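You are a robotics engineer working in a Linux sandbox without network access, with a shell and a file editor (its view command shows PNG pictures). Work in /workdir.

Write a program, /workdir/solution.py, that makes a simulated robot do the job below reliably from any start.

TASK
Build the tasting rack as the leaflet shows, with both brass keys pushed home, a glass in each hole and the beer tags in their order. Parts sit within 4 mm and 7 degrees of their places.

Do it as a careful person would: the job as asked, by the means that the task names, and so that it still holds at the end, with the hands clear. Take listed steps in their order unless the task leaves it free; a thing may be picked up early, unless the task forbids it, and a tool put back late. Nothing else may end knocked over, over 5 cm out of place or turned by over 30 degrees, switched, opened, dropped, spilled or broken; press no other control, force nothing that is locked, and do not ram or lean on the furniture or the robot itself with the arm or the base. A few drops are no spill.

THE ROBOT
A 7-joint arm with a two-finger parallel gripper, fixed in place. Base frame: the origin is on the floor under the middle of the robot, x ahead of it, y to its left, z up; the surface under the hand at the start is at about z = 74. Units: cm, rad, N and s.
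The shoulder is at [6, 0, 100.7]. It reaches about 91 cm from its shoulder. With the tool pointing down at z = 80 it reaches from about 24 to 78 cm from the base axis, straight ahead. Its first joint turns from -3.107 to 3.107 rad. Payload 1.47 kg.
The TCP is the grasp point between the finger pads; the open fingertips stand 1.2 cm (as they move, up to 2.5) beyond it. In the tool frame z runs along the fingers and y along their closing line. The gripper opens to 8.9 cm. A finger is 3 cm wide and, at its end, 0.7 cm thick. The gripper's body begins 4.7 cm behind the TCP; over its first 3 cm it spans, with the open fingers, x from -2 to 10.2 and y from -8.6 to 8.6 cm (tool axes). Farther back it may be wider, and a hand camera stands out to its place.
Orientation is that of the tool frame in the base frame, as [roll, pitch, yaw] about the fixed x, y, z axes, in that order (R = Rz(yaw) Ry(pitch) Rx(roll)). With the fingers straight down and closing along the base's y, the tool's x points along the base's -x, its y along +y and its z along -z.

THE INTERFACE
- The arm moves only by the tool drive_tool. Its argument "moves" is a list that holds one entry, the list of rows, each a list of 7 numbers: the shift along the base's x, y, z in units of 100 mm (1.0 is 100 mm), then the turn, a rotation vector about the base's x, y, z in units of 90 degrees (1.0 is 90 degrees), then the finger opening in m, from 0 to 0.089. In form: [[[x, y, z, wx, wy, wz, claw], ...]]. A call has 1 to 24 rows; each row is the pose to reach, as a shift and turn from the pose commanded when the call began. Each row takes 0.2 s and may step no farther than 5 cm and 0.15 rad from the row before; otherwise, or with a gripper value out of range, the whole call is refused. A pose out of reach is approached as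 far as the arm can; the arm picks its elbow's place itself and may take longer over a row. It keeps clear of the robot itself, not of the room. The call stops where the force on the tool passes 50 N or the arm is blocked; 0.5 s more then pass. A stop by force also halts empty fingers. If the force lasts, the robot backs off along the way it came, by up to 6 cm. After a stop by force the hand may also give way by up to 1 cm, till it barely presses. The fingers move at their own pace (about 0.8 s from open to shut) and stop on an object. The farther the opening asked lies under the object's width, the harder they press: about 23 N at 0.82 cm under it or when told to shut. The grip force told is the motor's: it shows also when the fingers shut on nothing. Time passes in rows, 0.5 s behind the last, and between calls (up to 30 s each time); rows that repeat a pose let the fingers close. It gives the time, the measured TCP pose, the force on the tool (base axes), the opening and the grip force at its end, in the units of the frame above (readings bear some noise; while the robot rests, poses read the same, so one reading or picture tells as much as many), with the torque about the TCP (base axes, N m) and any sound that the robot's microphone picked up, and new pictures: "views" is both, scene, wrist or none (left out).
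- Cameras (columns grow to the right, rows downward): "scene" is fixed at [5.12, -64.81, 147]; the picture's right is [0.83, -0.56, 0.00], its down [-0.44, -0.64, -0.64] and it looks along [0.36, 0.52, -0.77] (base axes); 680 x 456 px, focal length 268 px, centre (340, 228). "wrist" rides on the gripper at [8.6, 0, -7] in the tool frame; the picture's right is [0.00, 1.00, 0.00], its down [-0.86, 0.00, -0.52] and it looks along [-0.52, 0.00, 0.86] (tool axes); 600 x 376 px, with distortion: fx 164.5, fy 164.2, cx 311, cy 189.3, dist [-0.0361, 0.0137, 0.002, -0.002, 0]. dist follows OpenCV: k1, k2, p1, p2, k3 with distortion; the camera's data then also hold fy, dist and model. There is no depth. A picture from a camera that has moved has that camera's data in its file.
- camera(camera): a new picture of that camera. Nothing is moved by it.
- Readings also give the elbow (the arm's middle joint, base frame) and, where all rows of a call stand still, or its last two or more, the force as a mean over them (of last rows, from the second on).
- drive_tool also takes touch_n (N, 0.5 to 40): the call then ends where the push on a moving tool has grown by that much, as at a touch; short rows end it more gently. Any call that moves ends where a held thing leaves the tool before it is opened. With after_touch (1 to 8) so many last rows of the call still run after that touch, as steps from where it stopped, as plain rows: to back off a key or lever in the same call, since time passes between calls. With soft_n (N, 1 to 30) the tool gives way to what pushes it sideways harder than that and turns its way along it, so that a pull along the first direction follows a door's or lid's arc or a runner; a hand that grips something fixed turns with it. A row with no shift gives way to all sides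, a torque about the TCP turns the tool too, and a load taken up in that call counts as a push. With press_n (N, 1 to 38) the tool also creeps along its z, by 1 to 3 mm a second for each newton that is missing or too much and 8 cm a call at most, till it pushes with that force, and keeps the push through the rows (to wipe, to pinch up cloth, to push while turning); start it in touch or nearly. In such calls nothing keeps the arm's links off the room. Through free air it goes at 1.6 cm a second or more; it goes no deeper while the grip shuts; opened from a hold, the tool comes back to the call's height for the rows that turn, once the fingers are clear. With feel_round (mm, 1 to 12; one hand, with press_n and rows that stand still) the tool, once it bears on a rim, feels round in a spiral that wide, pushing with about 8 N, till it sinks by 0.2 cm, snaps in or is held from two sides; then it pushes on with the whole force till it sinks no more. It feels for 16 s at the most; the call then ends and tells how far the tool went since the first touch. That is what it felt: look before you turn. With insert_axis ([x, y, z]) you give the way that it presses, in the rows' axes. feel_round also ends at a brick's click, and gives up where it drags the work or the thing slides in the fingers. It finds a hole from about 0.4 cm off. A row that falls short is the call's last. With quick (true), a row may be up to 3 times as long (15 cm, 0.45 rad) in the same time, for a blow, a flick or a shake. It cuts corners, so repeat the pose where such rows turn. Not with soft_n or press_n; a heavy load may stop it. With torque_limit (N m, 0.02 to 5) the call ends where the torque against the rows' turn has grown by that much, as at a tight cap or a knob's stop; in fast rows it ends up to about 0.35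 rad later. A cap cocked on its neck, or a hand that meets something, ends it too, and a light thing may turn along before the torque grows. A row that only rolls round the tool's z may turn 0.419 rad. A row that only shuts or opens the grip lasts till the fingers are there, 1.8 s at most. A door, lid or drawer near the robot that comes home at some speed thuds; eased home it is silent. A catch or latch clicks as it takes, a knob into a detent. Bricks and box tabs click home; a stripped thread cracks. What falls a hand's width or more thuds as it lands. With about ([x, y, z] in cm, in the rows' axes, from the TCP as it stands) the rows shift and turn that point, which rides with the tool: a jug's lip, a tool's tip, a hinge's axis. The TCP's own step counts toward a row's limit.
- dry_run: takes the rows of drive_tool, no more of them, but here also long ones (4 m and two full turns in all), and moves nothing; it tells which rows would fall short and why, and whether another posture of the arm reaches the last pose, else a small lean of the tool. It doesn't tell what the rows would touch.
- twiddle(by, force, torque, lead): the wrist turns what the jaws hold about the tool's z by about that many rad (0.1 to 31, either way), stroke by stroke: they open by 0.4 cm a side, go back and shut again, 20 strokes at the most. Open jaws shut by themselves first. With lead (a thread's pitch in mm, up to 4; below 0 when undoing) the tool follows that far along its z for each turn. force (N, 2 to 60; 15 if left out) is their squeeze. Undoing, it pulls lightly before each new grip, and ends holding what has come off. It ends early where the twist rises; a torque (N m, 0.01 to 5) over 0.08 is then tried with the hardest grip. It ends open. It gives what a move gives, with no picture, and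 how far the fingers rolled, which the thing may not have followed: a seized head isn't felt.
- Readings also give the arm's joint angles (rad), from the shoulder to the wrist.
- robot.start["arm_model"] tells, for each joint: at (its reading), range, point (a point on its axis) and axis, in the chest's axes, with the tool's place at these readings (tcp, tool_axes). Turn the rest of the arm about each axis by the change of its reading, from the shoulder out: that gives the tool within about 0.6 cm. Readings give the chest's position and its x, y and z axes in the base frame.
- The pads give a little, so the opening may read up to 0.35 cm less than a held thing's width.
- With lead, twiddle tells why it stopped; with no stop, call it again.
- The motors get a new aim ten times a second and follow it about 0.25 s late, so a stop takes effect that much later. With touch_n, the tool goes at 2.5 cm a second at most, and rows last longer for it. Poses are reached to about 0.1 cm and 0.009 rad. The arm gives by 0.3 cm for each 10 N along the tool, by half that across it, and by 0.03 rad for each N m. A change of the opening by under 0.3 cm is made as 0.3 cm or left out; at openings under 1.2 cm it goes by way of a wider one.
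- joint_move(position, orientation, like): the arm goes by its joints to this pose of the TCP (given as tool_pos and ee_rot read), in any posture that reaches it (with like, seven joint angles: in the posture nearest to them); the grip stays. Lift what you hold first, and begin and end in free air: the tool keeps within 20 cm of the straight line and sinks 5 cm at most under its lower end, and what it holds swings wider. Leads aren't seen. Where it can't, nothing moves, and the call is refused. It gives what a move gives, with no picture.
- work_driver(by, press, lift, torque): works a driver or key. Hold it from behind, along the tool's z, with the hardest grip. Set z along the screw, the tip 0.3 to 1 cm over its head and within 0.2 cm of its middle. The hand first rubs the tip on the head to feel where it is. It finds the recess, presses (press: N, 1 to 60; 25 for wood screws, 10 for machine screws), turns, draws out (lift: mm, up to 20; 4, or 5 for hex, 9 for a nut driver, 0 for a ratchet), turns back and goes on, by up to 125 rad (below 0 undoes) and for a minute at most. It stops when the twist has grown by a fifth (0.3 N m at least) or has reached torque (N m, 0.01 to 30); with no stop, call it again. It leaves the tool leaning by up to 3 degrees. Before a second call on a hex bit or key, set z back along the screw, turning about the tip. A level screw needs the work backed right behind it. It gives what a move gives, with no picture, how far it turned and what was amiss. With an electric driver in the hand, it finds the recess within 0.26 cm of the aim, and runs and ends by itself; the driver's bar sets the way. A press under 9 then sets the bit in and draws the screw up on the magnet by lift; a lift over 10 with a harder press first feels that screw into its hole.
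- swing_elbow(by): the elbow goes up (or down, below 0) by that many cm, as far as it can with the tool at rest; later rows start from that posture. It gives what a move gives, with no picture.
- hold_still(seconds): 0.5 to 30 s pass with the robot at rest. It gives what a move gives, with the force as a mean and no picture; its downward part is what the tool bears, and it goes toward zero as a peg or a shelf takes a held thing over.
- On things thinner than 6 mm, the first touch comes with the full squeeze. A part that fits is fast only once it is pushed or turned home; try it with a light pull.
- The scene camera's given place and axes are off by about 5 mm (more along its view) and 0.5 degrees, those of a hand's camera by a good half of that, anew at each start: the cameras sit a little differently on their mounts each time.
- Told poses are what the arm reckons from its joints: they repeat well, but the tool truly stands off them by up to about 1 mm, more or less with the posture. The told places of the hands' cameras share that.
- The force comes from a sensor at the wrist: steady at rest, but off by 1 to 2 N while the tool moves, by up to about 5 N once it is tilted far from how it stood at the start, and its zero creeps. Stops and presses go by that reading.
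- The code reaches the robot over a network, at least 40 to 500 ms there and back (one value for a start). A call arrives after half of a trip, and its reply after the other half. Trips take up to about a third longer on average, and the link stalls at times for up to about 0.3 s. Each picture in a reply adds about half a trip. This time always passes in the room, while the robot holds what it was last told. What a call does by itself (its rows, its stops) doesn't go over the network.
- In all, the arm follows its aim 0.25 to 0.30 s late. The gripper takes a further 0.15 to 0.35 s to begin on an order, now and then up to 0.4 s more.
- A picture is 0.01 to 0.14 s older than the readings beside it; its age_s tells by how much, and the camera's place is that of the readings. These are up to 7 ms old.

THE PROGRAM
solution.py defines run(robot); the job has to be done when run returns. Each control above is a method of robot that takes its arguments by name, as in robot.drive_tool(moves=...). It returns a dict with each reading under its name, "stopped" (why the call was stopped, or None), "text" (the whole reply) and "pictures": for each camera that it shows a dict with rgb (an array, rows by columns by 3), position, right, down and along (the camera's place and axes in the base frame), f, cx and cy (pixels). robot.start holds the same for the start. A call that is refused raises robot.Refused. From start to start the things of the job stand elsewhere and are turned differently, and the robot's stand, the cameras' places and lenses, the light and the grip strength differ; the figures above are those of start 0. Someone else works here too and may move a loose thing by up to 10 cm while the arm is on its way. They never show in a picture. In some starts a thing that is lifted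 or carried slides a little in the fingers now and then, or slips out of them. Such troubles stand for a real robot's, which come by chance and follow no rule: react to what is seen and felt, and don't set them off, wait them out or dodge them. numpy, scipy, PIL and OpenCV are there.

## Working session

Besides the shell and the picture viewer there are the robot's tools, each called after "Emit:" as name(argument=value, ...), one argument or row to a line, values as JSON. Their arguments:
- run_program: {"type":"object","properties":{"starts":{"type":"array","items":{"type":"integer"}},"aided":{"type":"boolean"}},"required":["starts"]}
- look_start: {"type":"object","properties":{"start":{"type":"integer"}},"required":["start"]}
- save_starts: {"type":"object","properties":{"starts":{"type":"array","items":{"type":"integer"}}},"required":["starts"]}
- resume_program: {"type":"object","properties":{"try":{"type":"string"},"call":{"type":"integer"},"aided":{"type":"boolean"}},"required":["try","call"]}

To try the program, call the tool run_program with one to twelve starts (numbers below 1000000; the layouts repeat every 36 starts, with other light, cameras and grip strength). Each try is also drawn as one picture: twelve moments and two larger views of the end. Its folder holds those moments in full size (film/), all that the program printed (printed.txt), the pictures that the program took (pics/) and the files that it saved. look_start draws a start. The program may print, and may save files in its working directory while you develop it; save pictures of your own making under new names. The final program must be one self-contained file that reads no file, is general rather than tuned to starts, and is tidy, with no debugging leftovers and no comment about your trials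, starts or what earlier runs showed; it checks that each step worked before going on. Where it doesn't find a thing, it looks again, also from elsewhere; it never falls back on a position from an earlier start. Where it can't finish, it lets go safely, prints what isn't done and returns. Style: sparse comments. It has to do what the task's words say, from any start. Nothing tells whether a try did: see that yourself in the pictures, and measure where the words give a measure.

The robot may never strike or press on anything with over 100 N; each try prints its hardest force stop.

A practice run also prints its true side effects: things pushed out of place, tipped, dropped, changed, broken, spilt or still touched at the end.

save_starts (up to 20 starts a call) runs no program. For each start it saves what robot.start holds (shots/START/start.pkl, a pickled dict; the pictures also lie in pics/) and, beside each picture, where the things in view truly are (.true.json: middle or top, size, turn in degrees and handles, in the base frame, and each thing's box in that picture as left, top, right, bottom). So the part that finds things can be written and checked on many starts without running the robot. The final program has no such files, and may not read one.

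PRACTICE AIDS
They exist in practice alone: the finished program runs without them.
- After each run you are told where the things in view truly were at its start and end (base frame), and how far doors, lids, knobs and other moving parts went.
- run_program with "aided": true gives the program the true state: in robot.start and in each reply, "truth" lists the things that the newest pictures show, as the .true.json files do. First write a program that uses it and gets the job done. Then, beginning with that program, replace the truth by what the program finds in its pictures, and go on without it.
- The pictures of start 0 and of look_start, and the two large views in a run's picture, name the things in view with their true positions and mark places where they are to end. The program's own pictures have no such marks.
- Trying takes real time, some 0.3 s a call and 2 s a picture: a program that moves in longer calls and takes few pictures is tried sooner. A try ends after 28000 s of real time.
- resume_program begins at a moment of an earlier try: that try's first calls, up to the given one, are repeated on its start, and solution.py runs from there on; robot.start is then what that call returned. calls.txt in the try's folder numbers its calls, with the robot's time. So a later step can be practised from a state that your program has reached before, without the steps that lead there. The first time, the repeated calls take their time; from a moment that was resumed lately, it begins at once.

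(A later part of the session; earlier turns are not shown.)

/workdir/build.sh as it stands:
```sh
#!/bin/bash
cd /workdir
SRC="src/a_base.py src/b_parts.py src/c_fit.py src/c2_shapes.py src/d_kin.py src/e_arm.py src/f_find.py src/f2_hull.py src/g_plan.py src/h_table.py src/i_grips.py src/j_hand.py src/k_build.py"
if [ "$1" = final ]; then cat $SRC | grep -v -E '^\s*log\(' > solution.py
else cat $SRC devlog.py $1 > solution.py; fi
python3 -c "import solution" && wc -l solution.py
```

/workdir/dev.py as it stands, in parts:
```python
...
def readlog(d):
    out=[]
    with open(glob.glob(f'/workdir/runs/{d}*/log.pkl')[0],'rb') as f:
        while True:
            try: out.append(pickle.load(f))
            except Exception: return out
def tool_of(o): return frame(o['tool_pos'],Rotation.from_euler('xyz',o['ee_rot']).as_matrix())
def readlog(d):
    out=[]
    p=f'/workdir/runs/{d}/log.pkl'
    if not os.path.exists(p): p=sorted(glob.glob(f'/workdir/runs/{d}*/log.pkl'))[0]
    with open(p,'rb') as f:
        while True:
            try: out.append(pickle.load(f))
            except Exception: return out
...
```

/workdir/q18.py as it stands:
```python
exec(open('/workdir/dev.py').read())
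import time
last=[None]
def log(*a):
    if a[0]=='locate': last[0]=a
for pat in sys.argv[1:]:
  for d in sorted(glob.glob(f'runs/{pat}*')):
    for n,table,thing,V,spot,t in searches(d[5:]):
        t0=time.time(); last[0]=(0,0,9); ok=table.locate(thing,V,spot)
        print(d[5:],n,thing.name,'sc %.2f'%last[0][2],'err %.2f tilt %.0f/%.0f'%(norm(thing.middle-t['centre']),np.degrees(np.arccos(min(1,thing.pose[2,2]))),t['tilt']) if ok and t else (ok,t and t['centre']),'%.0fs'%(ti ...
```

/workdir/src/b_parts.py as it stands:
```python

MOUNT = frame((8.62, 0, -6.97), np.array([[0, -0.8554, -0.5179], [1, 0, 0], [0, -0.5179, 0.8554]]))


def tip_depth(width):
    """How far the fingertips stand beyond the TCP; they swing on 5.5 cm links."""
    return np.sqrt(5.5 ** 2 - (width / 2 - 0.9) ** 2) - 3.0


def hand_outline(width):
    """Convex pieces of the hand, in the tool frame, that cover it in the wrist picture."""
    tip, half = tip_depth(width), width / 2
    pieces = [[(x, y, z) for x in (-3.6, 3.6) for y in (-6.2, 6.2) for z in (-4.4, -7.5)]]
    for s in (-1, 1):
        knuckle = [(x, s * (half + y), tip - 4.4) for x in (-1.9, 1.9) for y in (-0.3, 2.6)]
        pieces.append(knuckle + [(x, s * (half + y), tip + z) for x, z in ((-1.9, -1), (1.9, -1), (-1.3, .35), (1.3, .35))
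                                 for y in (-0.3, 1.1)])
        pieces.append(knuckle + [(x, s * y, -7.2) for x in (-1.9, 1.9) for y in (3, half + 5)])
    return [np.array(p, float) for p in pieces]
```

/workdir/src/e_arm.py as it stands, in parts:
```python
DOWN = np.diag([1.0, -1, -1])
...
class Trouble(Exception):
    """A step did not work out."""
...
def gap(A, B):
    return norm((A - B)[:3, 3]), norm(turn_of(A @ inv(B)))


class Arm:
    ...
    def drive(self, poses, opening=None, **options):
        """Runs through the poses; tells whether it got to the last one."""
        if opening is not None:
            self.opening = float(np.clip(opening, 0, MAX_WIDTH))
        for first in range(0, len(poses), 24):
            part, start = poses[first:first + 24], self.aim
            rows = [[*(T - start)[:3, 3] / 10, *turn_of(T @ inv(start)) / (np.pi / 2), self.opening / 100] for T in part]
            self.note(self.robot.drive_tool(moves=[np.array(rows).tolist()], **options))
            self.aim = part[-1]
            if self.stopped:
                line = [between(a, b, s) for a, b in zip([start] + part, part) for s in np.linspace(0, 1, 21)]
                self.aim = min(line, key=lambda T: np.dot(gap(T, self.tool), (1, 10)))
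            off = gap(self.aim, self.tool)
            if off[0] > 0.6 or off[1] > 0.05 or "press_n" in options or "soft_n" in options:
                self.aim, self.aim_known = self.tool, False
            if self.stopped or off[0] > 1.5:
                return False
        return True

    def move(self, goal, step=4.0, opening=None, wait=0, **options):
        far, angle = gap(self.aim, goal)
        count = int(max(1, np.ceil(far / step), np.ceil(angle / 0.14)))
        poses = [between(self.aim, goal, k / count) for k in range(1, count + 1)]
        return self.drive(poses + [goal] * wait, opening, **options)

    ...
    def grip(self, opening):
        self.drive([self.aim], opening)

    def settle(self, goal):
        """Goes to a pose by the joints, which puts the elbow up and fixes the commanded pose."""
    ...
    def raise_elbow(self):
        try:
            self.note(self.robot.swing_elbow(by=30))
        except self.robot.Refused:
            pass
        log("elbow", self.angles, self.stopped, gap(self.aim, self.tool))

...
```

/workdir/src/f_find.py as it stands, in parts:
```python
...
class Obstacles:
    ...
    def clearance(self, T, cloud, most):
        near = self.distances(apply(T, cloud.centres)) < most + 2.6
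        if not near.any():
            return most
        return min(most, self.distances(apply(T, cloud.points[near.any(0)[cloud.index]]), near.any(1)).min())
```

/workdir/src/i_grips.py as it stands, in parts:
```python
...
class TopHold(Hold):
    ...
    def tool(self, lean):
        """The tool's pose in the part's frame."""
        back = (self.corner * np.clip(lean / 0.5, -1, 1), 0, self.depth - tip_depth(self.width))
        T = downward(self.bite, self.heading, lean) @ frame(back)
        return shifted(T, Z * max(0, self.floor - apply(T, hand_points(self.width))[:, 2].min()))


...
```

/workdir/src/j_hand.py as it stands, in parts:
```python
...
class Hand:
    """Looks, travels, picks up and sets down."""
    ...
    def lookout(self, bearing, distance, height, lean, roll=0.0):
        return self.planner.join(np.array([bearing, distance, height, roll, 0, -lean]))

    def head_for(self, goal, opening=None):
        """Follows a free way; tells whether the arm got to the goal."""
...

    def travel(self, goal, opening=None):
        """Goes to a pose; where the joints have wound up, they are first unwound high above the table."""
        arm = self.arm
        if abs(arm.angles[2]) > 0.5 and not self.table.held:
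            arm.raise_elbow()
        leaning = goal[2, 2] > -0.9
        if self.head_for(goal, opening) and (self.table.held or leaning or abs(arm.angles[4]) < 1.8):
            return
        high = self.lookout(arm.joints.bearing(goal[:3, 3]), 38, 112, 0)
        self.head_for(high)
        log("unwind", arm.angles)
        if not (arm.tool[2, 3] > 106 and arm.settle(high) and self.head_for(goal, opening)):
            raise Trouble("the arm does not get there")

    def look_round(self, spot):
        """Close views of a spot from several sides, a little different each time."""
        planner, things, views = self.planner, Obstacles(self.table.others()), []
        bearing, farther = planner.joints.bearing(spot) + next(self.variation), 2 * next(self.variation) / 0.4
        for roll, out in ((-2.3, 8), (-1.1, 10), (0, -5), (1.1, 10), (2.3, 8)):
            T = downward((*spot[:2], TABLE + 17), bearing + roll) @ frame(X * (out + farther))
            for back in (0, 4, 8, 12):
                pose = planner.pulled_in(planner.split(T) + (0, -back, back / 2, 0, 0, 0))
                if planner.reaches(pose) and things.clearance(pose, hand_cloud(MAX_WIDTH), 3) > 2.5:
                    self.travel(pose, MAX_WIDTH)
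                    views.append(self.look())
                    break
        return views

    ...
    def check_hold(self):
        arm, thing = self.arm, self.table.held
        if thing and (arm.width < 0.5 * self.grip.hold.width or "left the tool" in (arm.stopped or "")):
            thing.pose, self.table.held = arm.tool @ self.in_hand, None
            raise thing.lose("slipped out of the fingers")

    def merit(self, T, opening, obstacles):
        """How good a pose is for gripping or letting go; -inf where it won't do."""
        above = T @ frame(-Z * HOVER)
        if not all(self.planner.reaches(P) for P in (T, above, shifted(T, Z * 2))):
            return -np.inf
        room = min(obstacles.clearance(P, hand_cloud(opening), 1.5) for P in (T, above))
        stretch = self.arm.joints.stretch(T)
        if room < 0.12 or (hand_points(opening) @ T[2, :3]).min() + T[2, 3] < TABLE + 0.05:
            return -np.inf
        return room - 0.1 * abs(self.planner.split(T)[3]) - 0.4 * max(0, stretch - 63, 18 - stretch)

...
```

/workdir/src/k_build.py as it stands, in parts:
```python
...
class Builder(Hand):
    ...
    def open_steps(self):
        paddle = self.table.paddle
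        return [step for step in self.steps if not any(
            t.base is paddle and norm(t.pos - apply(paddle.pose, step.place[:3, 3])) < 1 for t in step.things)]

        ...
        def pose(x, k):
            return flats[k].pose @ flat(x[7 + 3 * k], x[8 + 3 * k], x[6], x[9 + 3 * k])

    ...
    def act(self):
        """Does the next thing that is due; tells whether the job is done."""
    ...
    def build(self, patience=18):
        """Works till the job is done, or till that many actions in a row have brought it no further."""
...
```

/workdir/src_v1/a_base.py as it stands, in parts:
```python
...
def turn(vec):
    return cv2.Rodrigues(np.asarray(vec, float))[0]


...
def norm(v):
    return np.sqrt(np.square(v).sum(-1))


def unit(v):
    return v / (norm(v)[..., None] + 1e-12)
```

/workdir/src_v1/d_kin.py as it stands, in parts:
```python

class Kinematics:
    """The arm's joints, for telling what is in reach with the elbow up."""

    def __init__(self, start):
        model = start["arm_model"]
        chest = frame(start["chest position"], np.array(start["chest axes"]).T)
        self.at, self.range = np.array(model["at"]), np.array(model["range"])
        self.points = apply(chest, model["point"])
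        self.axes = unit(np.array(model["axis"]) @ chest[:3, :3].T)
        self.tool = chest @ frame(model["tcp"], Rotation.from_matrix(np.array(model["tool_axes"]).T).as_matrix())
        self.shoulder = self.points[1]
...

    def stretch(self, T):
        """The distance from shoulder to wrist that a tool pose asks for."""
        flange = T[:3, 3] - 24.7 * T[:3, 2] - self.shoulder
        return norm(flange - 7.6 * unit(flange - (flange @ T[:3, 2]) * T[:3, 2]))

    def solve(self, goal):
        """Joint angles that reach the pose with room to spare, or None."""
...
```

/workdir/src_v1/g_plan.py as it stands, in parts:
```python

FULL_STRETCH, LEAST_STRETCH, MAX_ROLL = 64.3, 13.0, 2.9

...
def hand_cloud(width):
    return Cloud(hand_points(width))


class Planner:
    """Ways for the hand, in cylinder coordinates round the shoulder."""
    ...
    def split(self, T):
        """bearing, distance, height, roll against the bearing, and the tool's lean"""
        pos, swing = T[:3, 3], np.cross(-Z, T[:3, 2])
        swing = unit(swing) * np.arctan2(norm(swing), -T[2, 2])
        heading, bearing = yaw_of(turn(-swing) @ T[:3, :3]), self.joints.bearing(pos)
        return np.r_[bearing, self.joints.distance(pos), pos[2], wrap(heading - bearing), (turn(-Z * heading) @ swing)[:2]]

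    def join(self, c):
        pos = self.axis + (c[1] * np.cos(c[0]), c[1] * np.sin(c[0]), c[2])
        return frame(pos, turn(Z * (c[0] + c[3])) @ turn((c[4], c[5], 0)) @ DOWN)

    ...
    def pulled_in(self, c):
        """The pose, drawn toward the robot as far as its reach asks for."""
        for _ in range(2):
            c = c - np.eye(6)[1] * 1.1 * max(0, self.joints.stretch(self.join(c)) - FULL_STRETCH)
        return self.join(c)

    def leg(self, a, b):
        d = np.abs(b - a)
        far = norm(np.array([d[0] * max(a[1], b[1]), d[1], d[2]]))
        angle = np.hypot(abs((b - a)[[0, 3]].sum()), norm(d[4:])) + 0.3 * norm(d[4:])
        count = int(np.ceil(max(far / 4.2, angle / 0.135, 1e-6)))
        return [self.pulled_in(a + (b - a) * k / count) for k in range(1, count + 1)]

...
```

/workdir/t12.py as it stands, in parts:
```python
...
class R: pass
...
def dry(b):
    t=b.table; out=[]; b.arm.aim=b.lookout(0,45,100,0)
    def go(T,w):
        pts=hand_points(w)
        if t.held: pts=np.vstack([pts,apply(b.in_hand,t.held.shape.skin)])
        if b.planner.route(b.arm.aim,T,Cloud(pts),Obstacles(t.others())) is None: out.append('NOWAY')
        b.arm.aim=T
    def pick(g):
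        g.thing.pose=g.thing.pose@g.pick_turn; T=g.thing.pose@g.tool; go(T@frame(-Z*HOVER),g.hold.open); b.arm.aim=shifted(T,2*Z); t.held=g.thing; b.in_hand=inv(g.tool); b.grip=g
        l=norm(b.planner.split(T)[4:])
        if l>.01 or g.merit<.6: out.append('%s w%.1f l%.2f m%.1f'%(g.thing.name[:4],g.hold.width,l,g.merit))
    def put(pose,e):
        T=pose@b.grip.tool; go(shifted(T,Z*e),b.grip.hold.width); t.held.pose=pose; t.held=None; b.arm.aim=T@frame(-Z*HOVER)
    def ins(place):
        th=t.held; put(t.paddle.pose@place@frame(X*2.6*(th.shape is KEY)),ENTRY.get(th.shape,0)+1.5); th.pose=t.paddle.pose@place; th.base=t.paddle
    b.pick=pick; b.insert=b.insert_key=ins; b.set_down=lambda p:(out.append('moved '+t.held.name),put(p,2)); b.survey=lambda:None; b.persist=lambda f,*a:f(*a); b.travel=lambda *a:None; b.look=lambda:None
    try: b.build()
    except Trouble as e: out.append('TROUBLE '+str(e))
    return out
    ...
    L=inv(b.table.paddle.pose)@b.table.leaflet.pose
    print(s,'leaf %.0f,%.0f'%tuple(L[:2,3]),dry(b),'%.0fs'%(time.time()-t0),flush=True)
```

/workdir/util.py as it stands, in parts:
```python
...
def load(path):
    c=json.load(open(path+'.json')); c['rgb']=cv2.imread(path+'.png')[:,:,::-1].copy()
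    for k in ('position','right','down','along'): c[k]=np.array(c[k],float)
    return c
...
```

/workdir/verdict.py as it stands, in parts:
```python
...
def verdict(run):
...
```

Emit:
run_program(
  starts=[3,7,10,21],
  aided=true,
)

```text
start 3: the program ran to its end; ended at 805 s after 359 calls; force stops 0; side effects: none; picture: runs/015_start3/film.png
truly, at the start (base frame, cm): flight paddle middle [47.9, 0.3, 75.1], turned -86.0 degrees; rack leg middle [50.8, 43.4, 78.9], turned -88.0 degrees; brass key middle [37.3, -31.6, 74.9], turned -101.0 degrees; rack leg middle [60.8, 43.8, 78.9], turned -88.0 degrees; brass key middle [54.6, -32.0, 74.9], turned -161.0 degrees; glass deck middle [33.8, 3.7, 74.6], turned -90.0 degrees; flight glass middle [25.0, -11.3, 78.8], turned -80.0 degrees; pilsner tag middle [60.3, 36.8, 76.6], turned -88.0 degrees; flight glass middle [25.1, -19.2, 78.8], turned 113.0 degrees; wheat tag middle [47.7, 36.2, 76.6], turned -88.0 degrees; flight glass middle [45.3, -32.6, 78.8], turned -160.0 degrees; pale ale tag middle [64.5, 37.0, 76.6], turned -88.0 degrees; flight glass middle [61.3, -21.0, 78.8], turned 173.0 degrees; amber tag middle [51.9, 36.4, 76.6], turned -88.0 degrees; flight glass middle [44.8, -46.0, 78.8], turned -36.0 degrees; stout tag middle [56.1, 36.6, 76.6], turned -88.0 degrees
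truly, at the end (base frame, cm): flight paddle middle [47.9, 0.3, 75.1], turned -86.0 degrees; rack leg middle [50.9, -13.6, 79.4], turned -86.0 degrees; rack leg middle [48.5, 21.1, 79.4], turned -86.0 degrees; brass key middle [48.5, 21.4, 82.0], turned 94.0 degrees; glass deck middle [49.8, 3.8, 80.5], turned 94.0 degrees; flight glass middle [25.0, -11.3, 78.8], turned -80.0 degrees; pilsner tag middle [42.5, 15.7, 77.0], turned -86.0 degrees; flight glass middle [25.1, -19.2, 78.8], turned 113.0 degrees; wheat tag middle [42.9, 9.5, 77.0], turned -86.0 degrees; pale ale tag middle [43.3, 3.3, 77.0], turned -86.0 degrees; flight glass middle [61.3, -21.0, 78.8], turned 173.0 degrees; amber tag middle [29.7, 30.6, 76.1], turned -130.0 degrees; stout tag middle [56.4, 36.0, 76.6], turned -87.0 degrees; slotted block middle [56.2, 39.0, 74.8], turned -87.0 degrees; leaflet middle [68.5, 7.8, 87.3], turned -86.0 degrees
Trouble: the key was dropped
Trouble: the pilsner tag was dropped
Trouble: the pale ale tag is no longer where it was
Trouble: the amber tag was dropped
Trouble: the arm does not get there
Trouble: the amber tag did not stay as it was put
Trouble: the arm does not get there
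Trouble: the arm does not get there
Trouble: the arm does not get there
Trouble: the arm does not get there
Trouble: the arm does not get there
Trouble: the arm does not get there
Trouble: the arm does not get there
Trouble: the arm does not get there
Trouble: the arm does not get there
Trouble: the arm does not get there
Trouble: the arm does not get there
Trouble: the arm does not get there
Trouble: the arm does not get there
Trouble: the arm does not get there
Not done: amber tag, stout tag, glass, glass, glass, glass, glass

start 7: the program ran to its end; ended at 940 s after 421 calls; force stops 0; side effects: none; picture: runs/015_start7/film.png
truly, at the start (base frame, cm): flight paddle middle [53.3, -16.4, 75.1], turned -90.0 degrees; rack leg middle [40.0, 26.3, 78.9], turned -87.0 degrees; brass key middle [28.1, -61.8, 74.9], turned -11.0 degrees; rack leg middle [50.0, 26.7, 78.9], turned -87.0 degrees; brass key middle [43.3, -16.4, 74.9], turned 30.0 degrees; glass deck middle [27.3, -11.1, 74.6], turned 79.0 degrees; flight glass middle [39.7, -48.6, 78.8], turned 106.0 degrees; pilsner tag middle [49.5, 19.7, 76.6], turned -87.0 degrees; flight glass middle [27.3, -38.6, 78.8], turned -165.0 degrees; wheat tag middle [36.9, 19.1, 76.6], turned -87.0 degrees; flight glass middle [42.9, -59.7, 78.8], turned 117.0 degrees; pale ale tag middle [53.7, 19.9, 76.6], turned -87.0 degrees; flight glass middle [51.2, -48.9, 78.8], turned -92.0 degrees; amber tag middle [41.1, 19.3, 76.6], turned -87.0 degrees; flight glass middle [74.8, -41.8, 78.8], turned 164.0 degrees; stout tag middle [45.3, 19.5, 76.6], turned -87.0 degrees
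truly, at the end (base frame, cm): flight paddle middle [53.3, -16.4, 75.1], turned -90.0 degrees; rack leg middle [55.4, -30.5, 79.4], turned -90.0 degrees; brass key middle [55.4, 4.5, 82.0], turned 90.0 degrees; rack leg middle [55.4, 4.3, 79.4], turned -90.0 degrees; brass key middle [55.4, -30.8, 82.0], turned -90.0 degrees; glass deck middle [55.4, -13.1, 80.5], turned 90.0 degrees; flight glass middle [39.7, -48.6, 78.8], turned 106.0 degrees; pilsner tag middle [49.0, -0.7, 77.0], turned -90.0 degrees; flight glass middle [27.3, -38.6, 78.8], turned -165.0 degrees; wheat tag middle [49.0, -6.9, 77.0], turned -90.0 degrees; flight glass middle [42.9, -59.7, 78.8], turned 117.0 degrees; pale ale tag middle [49.0, -13.1, 77.0], turned -90.0 degrees; flight glass middle [51.2, -48.9, 78.8], turned -92.0 degrees; amber tag middle [49.0, -19.3, 77.0], turned -90.0 degrees; flight glass middle [74.8, -41.8, 78.8], turned 164.0 degrees; stout tag middle [40.2, -0.7, 74.3], turned -88.0 degrees
Trouble: the deck was dropped
Trouble: the key was dropped
Trouble: the key was dropped
Trouble: the amber tag was dropped
Trouble: the stout tag was dropped
Trouble: row 1 steps farther than a row can; nothing moved
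Trouble: the arm does not get there
Trouble: the arm does not get there
Trouble: the arm does not get there
Trouble: the arm does not get there
Trouble: the arm does not get there
Trouble: the arm does not get there
Trouble: the arm does not get there
Trouble: the arm does not get there
Trouble: the arm does not get there
Trouble: the arm does not get there
Trouble: the arm does not get there
Trouble: the arm does not get there
Trouble: the arm does not get there
Trouble: the arm does not get there
Trouble: the arm does not get there
Not done: stout tag, glass, glass, glass, glass, glass

start 10: the program ran to its end; ended at 238 s after 114 calls; force stops 0; side effects: none; picture: runs/015_start10/film.png
truly, at the start (base frame, cm): flight paddle middle [47.5, 30.6, 75.1], turned -42.0 degrees; rack leg middle [15.0, 61.4, 78.9], turned -61.0 degrees; brass key middle [69.2, 10.2, 74.9], turned -82.0 degrees; rack leg middle [23.7, 66.2, 78.9], turned -61.0 degrees; brass key middle [33.9, 15.8, 74.9], turned 4.0 degrees; glass deck middle [35.7, 25.1, 74.6], turned -44.0 degrees; flight glass middle [54.1, 3.0, 78.8], turned -156.0 degrees; pilsner tag middle [26.4, 59.6, 76.6], turned -61.0 degrees; flight glass middle [59.5, -9.5, 78.8], turned -62.0 degrees; wheat tag middle [15.3, 53.6, 76.6], turned -61.0 degrees; flight glass middle [76.8, 16.1, 78.8], turned 38.0 degrees; pale ale tag middle [30.1, 61.6, 76.6], turned -61.0 degrees; flight glass middle [85.9, 22.5, 78.8], turned 68.0 degrees; amber tag middle [19.0, 55.6, 76.6], turned -61.0 degrees; flight glass middle [75.6, 2.3, 78.8], turned -95.0 degrees; stout tag middle [22.7, 57.6, 76.6], turned -61.0 degrees
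truly, at the end (base frame, cm): flight paddle middle [47.5, 30.6, 75.1], turned -42.0 degrees; rack leg middle [15.0, 61.4, 78.9], turned -61.0 degrees; brass key middle [69.2, 10.2, 74.9], turned -82.0 degrees; rack leg middle [1.0, 48.8, 78.3], turned 0.0 degrees; brass key middle [33.9, 15.8, 74.9], turned 4.0 degrees; glass deck middle [35.7, 25.1, 74.6], turned -44.0 degrees; flight glass middle [54.1, 3.0, 78.8], turned -156.0 degrees; pilsner tag middle [26.4, 59.6, 76.6], turned -61.0 degrees; flight glass middle [59.5, -9.5, 78.8], turned -62.0 degrees; wheat tag middle [15.3, 53.6, 76.6], turned -61.0 degrees; flight glass middle [76.8, 16.1, 78.8], turned 38.0 degrees; pale ale tag middle [30.1, 61.6, 76.6], turned -61.0 degrees; flight glass middle [85.9, 22.5, 78.8], turned 68.0 degrees; amber tag middle [19.0, 55.6, 76.6], turned -61.0 degrees; flight glass middle [75.6, 2.3, 78.8], turned -95.0 degrees; stout tag middle [22.7, 57.6, 76.6], turned -61.0 degrees
Trouble: the leg was dropped
Trouble: the arm does not get there
Trouble: the arm does not get there
Trouble: the arm does not get there
Trouble: the arm does not get there
Trouble: the arm does not get there
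Trouble: the arm does not get there
Trouble: the arm does not get there
Trouble: the arm does not get there
Trouble: the arm does not get there
Trouble: the arm does not get there
Trouble: the arm does not get there
Trouble: the arm does not get there
Trouble: the arm does not get there
Not done: leg, leg, deck, key, key, pilsner tag, wheat tag, pale ale tag, amber tag, stout tag, glass, glass, glass, glass, glass

start 21: the program ran to its end; ended at 1095 s after 484 calls; force stops 0; side effects: none; picture: runs/015_start21/film.png
truly, at the start (base frame, cm): flight paddle middle [49.8, 4.3, 75.1], turned -85.0 degrees; rack leg middle [33.4, 44.8, 78.9], turned -105.0 degrees; brass key middle [27.0, -26.1, 74.9], turned 77.0 degrees; rack leg middle [43.0, 42.2, 78.9], turned -105.0 degrees; brass key middle [63.0, -33.9, 74.9], turned 136.0 degrees; glass deck middle [30.2, 5.7, 74.6], turned 83.0 degrees; flight glass middle [69.9, -22.4, 78.8], turned -109.0 degrees; pilsner tag middle [40.5, 35.7, 76.6], turned -105.0 degrees; flight glass middle [39.0, -27.1, 78.8], turned -97.0 degrees; wheat tag middle [28.3, 38.9, 76.6], turned -105.0 degrees; flight glass middle [52.2, -43.4, 78.8], turned 123.0 degrees; pale ale tag middle [44.5, 34.6, 76.6], turned -105.0 degrees; flight glass middle [41.2, -35.4, 78.8], turned -171.0 degrees; amber tag middle [32.4, 37.8, 76.6], turned -105.0 degrees; flight glass middle [52.5, -24.2, 78.8], turned -64.0 degrees; stout tag middle [36.4, 36.8, 76.6], turned -105.0 degrees
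truly, at the end (base frame, cm): flight paddle middle [49.8, 4.3, 75.0], turned -85.0 degrees; rack leg middle [52.9, -9.6, 79.4], turned -85.0 degrees; brass key middle [52.9, -9.8, 82.0], turned -85.0 degrees; rack leg middle [50.1, 25.1, 79.4], turned -85.0 degrees; brass key middle [50.1, 25.4, 82.0], turned 95.0 degrees; glass deck middle [51.6, 7.7, 80.5], turned -85.0 degrees; flight glass middle [50.6, 20.0, 80.9], turned -15.0 degrees; pilsner tag middle [44.2, 19.6, 77.0], turned -85.0 degrees; flight glass middle [52.5, -4.6, 80.9], turned -122.0 degrees; wheat tag middle [44.7, 13.5, 77.0], turned 95.0 degrees; flight glass middle [51.0, 13.8, 80.9], turned -113.0 degrees; pale ale tag middle [45.1, 7.2, 77.0], turned -85.0 degrees; flight glass middle [52.0, 1.6, 80.9], turned 164.0 degrees; amber tag middle [45.7, 1.0, 77.0], turned 95.0 degrees; flight glass middle [51.6, 7.7, 80.9], turned 46.0 degrees; stout tag middle [46.2, -5.1, 77.0], turned -85.0 degrees
Trouble: the leg was dropped
Trouble: the key was dropped
Trouble: the pilsner tag was dropped
Trouble: the wheat tag was dropped
Trouble: the amber tag was dropped
```

```bash
cd /workdir && for s in 3 7 10; do echo == $s; n=$(grep -n -m1 -E "does not get there|steps farther" runs/015_start$s/notes.txt | cut -d: -f1); head -$((n+7)) runs/015_start$s/notes.txt | grep -v -E " (fit|inhand) " | tail -17 | cut -c1-200; done
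```

```text
== 3
295 elbow [ 0.36   0.382  0.515  1.765 -0.211  1.047 -0.422] None (np.float64(0.04177743324643303), np.float64(0.0033062973647438815))
296 travel 11 [ 0.887 43.911 91.     1.683  0.     0.   ] [ 0.195 -0.044  0.686  2.251  0.03   0.922 -1.71 ] None
297 locate amber tag 1.163 [42.099 28.641 76.103] [-0.  0. -1.]
297 pick amber tag [42.099 28.641 78.2  ] 1.478 0.7 [ 0.668 45.996 80.362 -2.158  0.     0.524]
298 elbow [ 0.195 -0.042  0.686  2.251  0.03   0.922 -1.71 ] None (np.float64(0.020641680797267095), np.float64(0.0012916123416298884))
300 travel 35 [ 0.626 44.788 84.259 -2.116  0.     0.524] [0.093 0.063 0.386 2.442 0.876 0.616 1.236] None
304 grip 0.71 [-0.1  0.8  0.6] (np.float64(0.016174801258019657), np.float64(0.0054565744712001645))
305 lift 0.71 [-0.3  0.4  0.3] None
307 travel 29 [ 0.884 39.208 79.451  0.163 -0.    -1.047] [ 0.99  -0.161 -0.124  2.77  -3.065  0.394  3.068] None
308 travel 17 [  0.884  38.    112.      0.      0.      0.   ] [-1.405 -0.431  1.841  1.356 -2.726 -1.655  2.751] None
308 unwind [-1.405 -0.431  1.841  1.356 -2.726 -1.655  2.751]
308 TROUBLE the arm does not get there None
309 travel 9 [ 0.919 35.8   83.733 -0.03   0.    -0.002] [-1.257 -0.648  1.847  2.136 -2.36  -0.969  2.396] None
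312 lower [-0.027  0.059 -0.087] [-0.1 -0.2  0.2] stopped in row 17: the force o
315 TROUBLE the amber tag did not stay as it was put None
316 elbow [-1.742 -0.314  2.559  2.054 -2.904 -0.836  2.923] None (np.float64(0.05429047526983818), np.float64(0.003992735302230325))
317 travel 20 [ 0.735 33.018 91.    -2.118  0.     0.   ] [-1.26  -1.312  1.257  2.211 -1.96  -1.653  3.06 ] None
== 7
331 locate stout tag 1.215 [40.238 -0.736 74.321] [-0. -1.  0.]
333 travel 31 [-0.195 32.811 91.    -1.726  0.     0.   ] [-1.04  -0.595  0.798  2.597  0.487  1.04   1.321] None
335 elbow [-0.449 -0.431  0.244  2.62   0.129  0.942  1.618] None (np.float64(0.022304112819426847), np.float64(0.0017060555806864355))
336 travel 11 [-0.148 40.702 91.    -0.573  0.     0.   ] [-0.295 -0.136  0.145  2.361  0.023  0.916  0.557] None
338 travel 11 [-0.119 27.942 91.     0.498  0.     0.   ] [-0.101 -0.618 -0.019  2.758 -0.009  1.004 -0.487] None
340 travel 11 [ 0.204 35.724 91.     1.275  0.     0.   ] [ 0.237 -0.309 -0.031  2.527 -0.012  0.923 -1.264] None
342 travel 11 [ 0.067 28.945 91.     2.611  0.     0.   ] [ 0.37  -0.602 -0.293  2.731 -0.195  0.997 -2.445] None
343 locate stout tag 1.192 [40.236 -0.739 74.326] [0. 1. 0.]
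343 pick stout tag [42.334 -0.655 74.35 ] 2.006 4.6 [-0.023 33.3   76.484  0.063  0.    -0.96 ]
344 TROUBLE row 1 steps farther than a row can; nothing moved None
344 pick stout tag [42.334 -0.655 74.35 ] 2.006 4.6 [-0.023 33.3   76.484  0.063  0.    -0.96 ]
345 elbow [ 0.342 -1.637 -1.412  3.154 -1.271  0.852 -0.194] None (np.float64(0.03162277660168313), np.float64(0.0007574127223893009))
346 travel 8 [-0.031 29.622 79.065  0.071  0.    -0.96 ] [ 0.342 -1.637 -1.412  3.154 -1.271  0.852 -0.194] None
347 travel 16 [ -0.031  38.    112.      0.      0.      0.   ] [ 1.012 -0.496 -0.766  1.908 -0.339  1.607  0.326] None
347 unwind [ 1.012 -0.496 -0.766  1.908 -0.339  1.607  0.326]
349 travel 19 [-0.031 29.622 79.065  0.071  0.    -0.96 ] [ 0.672 -2.023 -0.792  3.163 -1.34   1.215  0.621] None
349 TROUBLE the arm does not get there None
== 10
63 travel 30 [ 1.77  50.112 81.457  1.36  -0.     0.785] [ 1.566  0.696  0.613  1.74  -0.995  1.524 -0.527] None
67 grip 1.19 [ 0.2 -0.8  0.3] (np.float64(0.03220923806462824), np.float64(0.006011412778982785))
68 lift 1.19 [-0.1 -0.5 -0.3] None
69 travel 22 [ 1.676 47.802 83.124 -0.105  0.    -0.785] [ 1.396  0.272  0.436  2.721  0.426 -0.658 -0.253] None
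72 lower [-0.029  0.046  0.056] [ 0.4 -0.8  1. ] stopped in row 17: the force o
75 pick leg [15.063 61.494 75.596] 2.888 1.2 [ 1.425 62.175 82.488 -0.928  0.     0.   ]
76 travel 17 [ 1.425 62.175 86.988 -0.928  0.     0.   ] [ 1.384  1.145  0.682  0.545  2.398 -1.468 -2.129] None
77 travel 13 [  1.425  38.    112.      0.      0.      0.   ] [ 1.429  1.199  0.707  0.387  2.36  -1.548 -2.182] None
77 unwind [ 1.429  1.199  0.707  0.387  2.36  -1.548 -2.182]
77 TROUBLE the arm does not get there None
77 pick leg [15.063 61.494 75.596] 2.888 1.2 [ 1.425 62.175 82.488 -0.928  0.     0.   ]
78 elbow [ 1.396  1.154  0.707  0.492  2.374 -1.51  -2.147] None (np.float64(0.019999999999999574), np.float64(1.5983376912859564e-16))
79 travel 5 [ 1.425 62.175 86.988 -0.928  0.     0.   ] [ 1.414  1.178  0.705  0.435  2.368 -1.529 -2.168] None
80 travel 12 [  1.425  38.    112.      0.      0.      0.   ] [ 1.412  1.168  0.738  0.428  2.34  -1.55  -2.168] None
80 unwind [ 1.412  1.168  0.738  0.428  2.34  -1.55  -2.168]
80 TROUBLE the arm does not get there None
80 pick leg [15.063 61.494 75.596] 2.888 1.2 [ 1.425 62.175 82.488 -0.928  0.     0.   ]
```

```bash
cd /workdir && cat > q19.py <<'EOF'
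exec(open('/workdir/dev.py').read())
class R: pass
r=R(); r.start=pickle.load(open('shots/0/start.pkl','rb')); K=Kinematics(r.start); P=Planner(K)
print(K.range.T); print(K.points)
def bend(T):
    flange = T[:3, 3] - 24.7 * T[:3, 2] - K.shoulder
    wrist = flange - 7.6 * unit(flange - (flange @ T[:3, 2]) * T[:3, 2])
    d=norm(wrist); out=unit(wrist*(1,1,0))
    slope=np.arcsin(wrist[2]/d)-np.arccos(np.clip((35.1**2+d*d-29.8**2)/(2*35.1*d),-1,1))-.22
    return T[:3,2]@(np.sin(slope)*out-np.cos(slope)*Z), T[:3,2]@np.cross(Z,out), d
for c in ([0,44,91,0,0,0],[0,60,80,0,0,0],[0,35,80,0,0,0],[0,50,80,0,0,-.4],[0,50,80,0,0,.8],[0,50,80,0,.8,0],[0,50,80,0,.5,-.5],[0,81.3,77.7,0,0,-.72],[0,84,82,0,0,-.85],[0,60,78,0,0,-.6],[0,70,78,0,0,-.9]):
    T=P.join(np.array(c,float)); q=K.solve(T); b=bend(T)
    print(c,np.array(b),None if q is None else (q,np.sin(q[5])*np.array([np.cos(q[4]),np.sin(q[4])])))
for d in sorted(glob.glob('runs/01[124]*')):
    out=[]
    for n,name,kw,o,dt in readlog(d[5:]):
        if name=='drive_tool' and 'touch_n' in kw and tool_of(o)[2,2]>-.95:
            b=bend(tool_of(o)); 
            if b[0]<.4: out.append('%.2f,%.2f d%.0f J%.1f,%.1f'%(*b,*o['joint angles'][4:6]))
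    if out: print(d[5:],out[:6])
EOF
export OMP_NUM_THREADS=1; python3 q19.py 2>&1 | cut -c1-200
```

```text
[[-3.054 -2.025 -3.054 -0.052 -3.054 -1.658 -3.054]
 [ 3.054  2.059  3.054  3.159  3.054  3.107  3.054]]
[[  6.01   -0.031 100.68 ]
 [  6.01   -0.031 100.68 ]
 [  8.834  21.418 120.44 ]
 [ 13.284  19.227 122.18 ]
 [ 40.419  -2.768 125.68 ]
 [ 40.419  -2.768 125.68 ]
 [ 45.558  -8.379 115.98 ]]
[0, 44, 91, 0, 0, 0] [ 0.799  0.    39.377] (array([ 0.   , -0.029,  0.   ,  2.247, -0.   ,  0.924,  0.   ]), array([ 0.798, -0.   ]))
[0, 60, 80, 0, 0, 0] [ 0.756  0.    52.554] (array([ 0.   ,  0.628,  0.   ,  1.658, -0.   ,  0.855,  0.   ]), array([ 0.755, -0.   ]))
[0, 35, 80, 0, 0, 0] [ 0.509  0.    27.693] (array([ 0.001, -0.065,  0.   ,  2.674, -0.   ,  0.532,  0.   ]), array([ 0.507, -0.   ]))
[0, 50, 80, 0, 0, -0.4] [ 0.025  0.    33.393] None
[0, 50, 80, 0, 0, 0.8] [ 0.936  0.    62.455] (array([0.   , 1.063, 0.   , 0.952, 0.   , 1.927, 0.   ]), array([0.937, 0.   ]))
[0, 50, 80, 0, 0.8, 0] [ 0.603  0.671 45.728] (array([-0.295,  0.539,  0.   ,  1.925,  0.853,  1.146, -0.853]), array([0.6  , 0.686]))
[0, 50, 80, 0, 0.5, -0.5] [-0.065  0.554 33.306] (array([-0.123,  0.282,  0.   ,  2.326,  1.486,  0.54 , -1.459]), array([0.044, 0.512]))
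[0, 81.3, 77.7, 0, 0, -0.72] [ 0.116  0.    60.043] (array([ 0.   ,  1.128,  0.   ,  1.179, -0.   ,  0.115,  0.   ]), array([ 0.114, -0.   ]))
[0, 84, 82, 0, 0, -0.85] [ 0.046  0.    60.966] None
[0, 60, 78, 0, 0, -0.6] [-0.213  0.    40.322] None
[0, 70, 78, 0, 0, -0.9] [-0.48   0.    47.809] None
011_start15 ['0.26,0.33 d61 J-0.1,0.3', '-0.60,0.07 d29 J0.4,-0.7']
011_start18 ['-0.01,-0.05 d23 J-0.9,0.1', '-0.55,-0.17 d18 J-2.6,0.2']
011_start4 ['-0.01,-0.12 d39 J-1.3,0.3', '0.29,-0.47 d45 J-1.2,0.8']
012_start38 ['0.35,0.07 d62 J-0.4,0.4', '-0.49,-0.03 d27 J0.4,-0.5', '0.06,-0.26 d41 J-0.8,0.2', '0.06,-0.26 d41 J-0.8,0.2']
012_start47 ['-0.17,0.24 d25 J0.7,-0.2', '0.07,0.03 d44 J0.7,0.1']
012_start48 ['-0.25,0.34 d51 J1.7,0.1', '0.11,-0.75 d24 J2.6,-0.5']
012_start49 ['0.12,-0.47 d26 J-1.1,0.4', '0.12,-0.47 d26 J-1.1,0.4']
014_start42 ['0.27,-0.46 d42 J-0.9,0.5', '0.24,-0.46 d42 J-0.9,0.5']
014_start46 ['0.30,-0.51 d38 J-0.5,0.4', '0.27,-0.51 d38 J-0.5,0.4']
014_start51 ['-0.86,0.05 d36 J-0.3,-1.1', '0.25,0.33 d61 J0.6,0.4', '-0.61,0.07 d29 J2.7,0.3']
014_start59 ['0.24,0.11 d52 J0.7,0.3', '0.12,-0.58 d33 J-1.3,0.6', '0.09,-0.58 d33 J-1.3,0.7']
```

```bash
cd /workdir && python3 - <<'EOF'
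def sub(path, old, new, count=1):
    s=open(path).read(); assert old in s, (path, old); open(path,'w').write(s.replace(old,new,count))
sub('src/d_kin.py','''    def stretch(self, T):
        """The distance from shoulder to wrist that a tool pose asks for."""
        flange = T[:3, 3] - 24.7 * T[:3, 2] - self.shoulder
        return norm(flange - 7.6 * unit(flange - (flange @ T[:3, 2]) * T[:3, 2]))
''','''    def wrist(self, T):
        """Where a tool pose puts the wrist, from the shoulder."""
        flange = T[:3, 3] - 24.7 * T[:3, 2] - self.shoulder
        return flange - 7.6 * unit(flange - (flange @ T[:3, 2]) * T[:3, 2])

    def stretch(self, T):
        return norm(self.wrist(T))

    def bend(self, T):
        """How far the hand is bent down or aside from the forearm's line; below zero the wrist tends to flip over."""
        wrist = self.wrist(T)
        far, out = norm(wrist), unit(wrist * (1, 1, 0))
        slope = np.arcsin(wrist[2] / far) - np.arccos(min(1, (FOREARM ** 2 + far ** 2 - UPPER_ARM ** 2) / (2 * FOREARM * far))) - 0.22
        return T[:3, 2] @ (np.sin(slope) * out - np.cos(slope) * Z) + 0.4 * abs(T[1, 2] * out[0] - T[0, 2] * out[1])
''')
sub('src/d_kin.py','''

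class Kinematics''','''

UPPER_ARM, FOREARM = 29.8, 35.1


class Kinematics''')
sub('src/j_hand.py','''        room = min(obstacles.clearance(P, hand_cloud(opening), 1.5) for P in (T, above))
        stretch = self.arm.joints.stretch(T)
''','''        stretch, bend = self.arm.joints.stretch(T), self.arm.joints.bend(T)
        if bend < LEAST_BEND:
            return -np.inf
        room = min(obstacles.clearance(P, hand_cloud(opening), 1.5) for P in (T, above))
''')
sub('src/j_hand.py','''- 0.4 * max(0, stretch - 63, 18 - stretch)''','''- 0.4 * max(0, stretch - 63, 20 - stretch) - 3 * max(0, 0.25 - bend)''')
sub('src/g_plan.py','FULL_STRETCH, LEAST_STRETCH, MAX_ROLL = 64.3, 13.0, 2.9','FULL_STRETCH, LEAST_STRETCH, LEAST_BEND, MAX_ROLL = 64.3, 15.0, 0.03, 2.9')
s=open('t12.py').read()
s=s.replace("b.pick=pick; b.insert=b.insert_key=ins; b.set_down=lambda p:(out.append('moved '+t.held.name),put(p,2)); b.survey=lambda:None; b.persist=lambda f,*a:f(*a); b.travel=lambda *a:None; b.look=lambda:None\n    try: b.build()\n",
"b.pick=pick; b.insert=b.insert_key=ins; b.set_down=lambda p:(out.append('moved '+t.held.name),put(p,3)); t.known=True\n    try:\n        for _ in range(30):\n            if not b.open_steps(): break\n            b.act()\n        else: out.append('TROUBLE loop')\n")
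s=s.replace("'%s w%.1f l%.2f m%.1f'%(g.thing.name[:4],g.hold.width,l,g.merit)","'%s l%.2f m%.1f b%.2f'%(g.thing.name[:4],l,g.merit,b.arm.joints.bend(T))").replace("if l>.01 or g.merit<.6","if b.arm.joints.bend(T)<.25 or g.merit<.3")
s=s.replace("T=pose@b.grip.tool; go","T=pose@b.grip.tool; (b.arm.joints.bend(T)<.25) and out.append('put b%.2f'%b.arm.joints.bend(T)); go")
s=s.replace("print(s,'leaf %.0f,%.0f'%tuple(L[:2,3]),dry(b)","print(s,'; '.join(dry(b))")
open('t12.py','w').write(s)
EOF
export OMP_NUM_THREADS=1; (timeout 560 python3 t12.py $(seq 0 17) > v/t12a.txt 2>&1 &); timeout 560 python3 t12.py $(seq 18 35) > v/t12b.txt 2>&1; sleep 5; cat v/t12a.txt v/t12b.txt | grep -v leaflet | cut -c1-230
```

```text
0  12s
1 moved key 14s
2 moved key; key l0.60 m0.3 b0.37; moved key 14s
3 moved key 14s
4 key l0.30 m0.4 b0.14; pale l0.15 m-0.3 b0.81 13s
5 moved key; moved key; pale l0.30 m-0.9 b0.79; put b0.21 14s
6 moved key 13s
7 moved key 12s
8 moved key 10s
9 moved key 14s
10  11s
11 moved key 12s
12 key l0.61 m2.7 b0.19; moved key 17s
13  12s
14  11s
15 moved key; key l0.72 m-0.8 b0.41; moved key 10s
18 key l0.30 m-0.1 b0.65; moved key; moved glass; key l0.72 m-1.4 b0.49; moved key; put b0.24 32s
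19  13s
20 moved key 12s
21  12s
22  14s
23 key l0.45 m-0.7 b0.80; moved key 12s
24 key l0.15 m0.5 b0.17; moved key 10s
25 moved key 12s
26  9s
27 moved key 13s
28 ambe l0.00 m0.1 b0.78 10s
29  13s
30 moved key 11s
31 moved key; moved key 13s
32 moved key 8s
33 moved key; put b0.25 8s
34 pale l0.15 m-0.3 b0.85 10s
35 put b0.25 11s
```

```bash
cd /workdir && python3 - <<'EOF'
def sub(path, old, new, count=1):
    s=open(path).read(); assert old in s, (path, old); open(path,'w').write(s.replace(old,new,count))
sub('src/g_plan.py','(turn(-Z * heading) @ swing)[:2]]','(turn(-Z * bearing) @ swing)[:2]]')
sub('src/g_plan.py','turn(Z * (c[0] + c[3])) @ turn((c[4], c[5], 0)) @ DOWN)','turn(Z * c[0]) @ turn((c[4], c[5], 0)) @ turn(Z * c[3]) @ DOWN)')
sub('src/g_plan.py','''        d = np.abs(b - a)
        far = norm(np.array([d[0] * max(a[1], b[1]), d[1], d[2]]))
        angle = np.hypot(abs((b - a)[[0, 3]].sum()), norm(d[4:])) + 0.3 * norm(d[4:])
        count = int(np.ceil(max(far / 4.2, angle / 0.135, 1e-6)))
''','''        probes = [self.pulled_in(c) for c in np.linspace(a, b, 5)]
        count = int(1 + 4 * np.max([np.divide(gap(P, Q), (4.3, 0.135)) for P, Q in zip(probes, probes[1:])]))
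''')
sub('src/e_arm.py','''            if off[0] > 0.6 or off[1] > 0.05 or "press_n" in options or "soft_n" in options:
                self.aim, self.aim_known = self.tool, False
            if self.stopped or off[0] > 1.5:
                return False
''','''            if off[0] > 0.6 or off[1] > 0.05:
                self.aim, self.aim_known = self.tool, False
                return False
            if self.stopped:
                return False
''')
s=open('src/j_hand.py').read()
a,b=s.index('    def travel('),s.index('    def look_round')
s=s[:a]+'''    def travel(self, goal, opening=None):
        """Goes to a pose; where the joints have wound up, they are unwound on the way."""
        arm = self.arm
        if abs(arm.angles[2]) > 0.5 and not self.table.held:
            arm.raise_elbow()
        if not (self.head_for(goal, opening) or self.head_for(goal, opening)) or abs(arm.angles[4]) > 2.1:
            self.unwind()
            if not self.head_for(goal, opening):
                raise Trouble("the arm does not get there")

    def unwind(self):
        """Takes the hand high up, if need be leaning it outward, and there brings the joints into their plain posture."""
        arm, (bearing, distance, _, roll) = self.arm, self.planner.split(self.arm.tool)[:4]
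        self.head_for(self.lookout(bearing, 40, 110, 0, roll))
        if arm.tool[2, 3] < 100:
            arm.move(self.lookout(bearing, np.clip(distance, 45, 55), 110, 0.7, roll), touch_n=15)
        log("unwind", arm.angles, arm.tool[2, 3])
        arm.settle(self.lookout(bearing, 40, 110, 0))
        self.check_hold()

'''+s[b:]
open('src/j_hand.py','w').write(s)
EOF
export OMP_NUM_THREADS=1; cat v/t12a.txt | tail -3; python3 t12.py 16 17 18 | cut -c1-200; grep -B12 "pale ale tag is no longer" runs/015_start3/notes.txt | cut -c1-170; python3 q18.py 015_start3 015_start21; python3 verdict.py 015_start21
```

```text
15 moved key; key l0.72 m-0.8 b0.41; moved key 10s
16 moved key 26s
17 moved key; moved key 14s
16 moved key 23s
17 moved key; moved key 14s
18 key l0.30 m-0.1 b0.65; moved key; moved glass; key l0.72 m-1.4 b0.49; moved key; put b0.24 23s
219 travel 12 [ 0.257 38.154 83.1    1.383  0.    -0.   ] [ 0.901 -0.073 -0.653  2.545 -0.066  0.654 -1.337] None
220 inhand wheat tag [-0.034  0.015 -0.013 -0.001 -0.002  0.   ] 0.859 110
220 fit paddle [ 0.05  -0.047 -0.003 -0.    -0.     0.003] 0.699 72
222 lower [ 0.006  0.009 -0.121] [-0.3 -0.4  1. ] stopped in row 16: the force o
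225 fit paddle [-0.054 -0.019 -0.006  0.    -0.    -0.003] 0.853 185
225 fit wheat tag [ 0.037  0.079 -0.01  -0.004  0.001 -0.003] 0.773 85
225 confirm wheat tag True (np.float64(0.08765970778808009), np.float64(0.0050752611688967145))
225 pick pale ale tag [64.742 36.617 74.54 ] 0.787 0.7 [ 0.558 69.218 78.912  1.062  0.    -0.   ]
226 elbow [ 0.88  -0.093 -0.634  2.538 -0.08   0.679 -1.326] None (np.float64(0.04188726901350749), np.float64(0.0024626871697504384))
227 travel 19 [ 0.558 69.218 83.412  1.062  0.    -0.   ] [ 0.763  0.986 -0.401  0.99   0.351  1.225 -1.213] None
228 fit block [ 0.015 -0.04  -0.013  0.     0.    -0.   ] 0.754 307
228 fit pale ale tag [-0.017  0.005 -0.    -0.     0.     0.001] 0.418 46
228 TROUBLE the pale ale tag is no longer where it was None
015_start3 106 key sc 1.11 err 0.16 tilt 0/0 4s
015_start3 162 pilsner tag sc 1.16 err 0.20 tilt 90/90 7s
015_start3 238 pale ale tag sc 0.94 err 0.23 tilt 6/9 4s
015_start3 285 amber tag sc 1.13 err 0.14 tilt 180/180 6s
015_start21 35 leg sc 1.01 err 0.08 tilt 0/0 6s
015_start21 144 key sc 1.09 err 0.05 tilt 90/90 4s
015_start21 201 pilsner tag sc 1.20 err 0.08 tilt 90/90 6s
015_start21 272 wheat tag sc 1.28 err 0.06 tilt 90/90 6s
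015_start21 353 amber tag sc 1.13 err 0.07 tilt 16/16 5s
015_start21 worst 0.22 OK t=1095
```

```bash
cd /workdir && ./build.sh x_slip.py
```

```text
1914 solution.py
```

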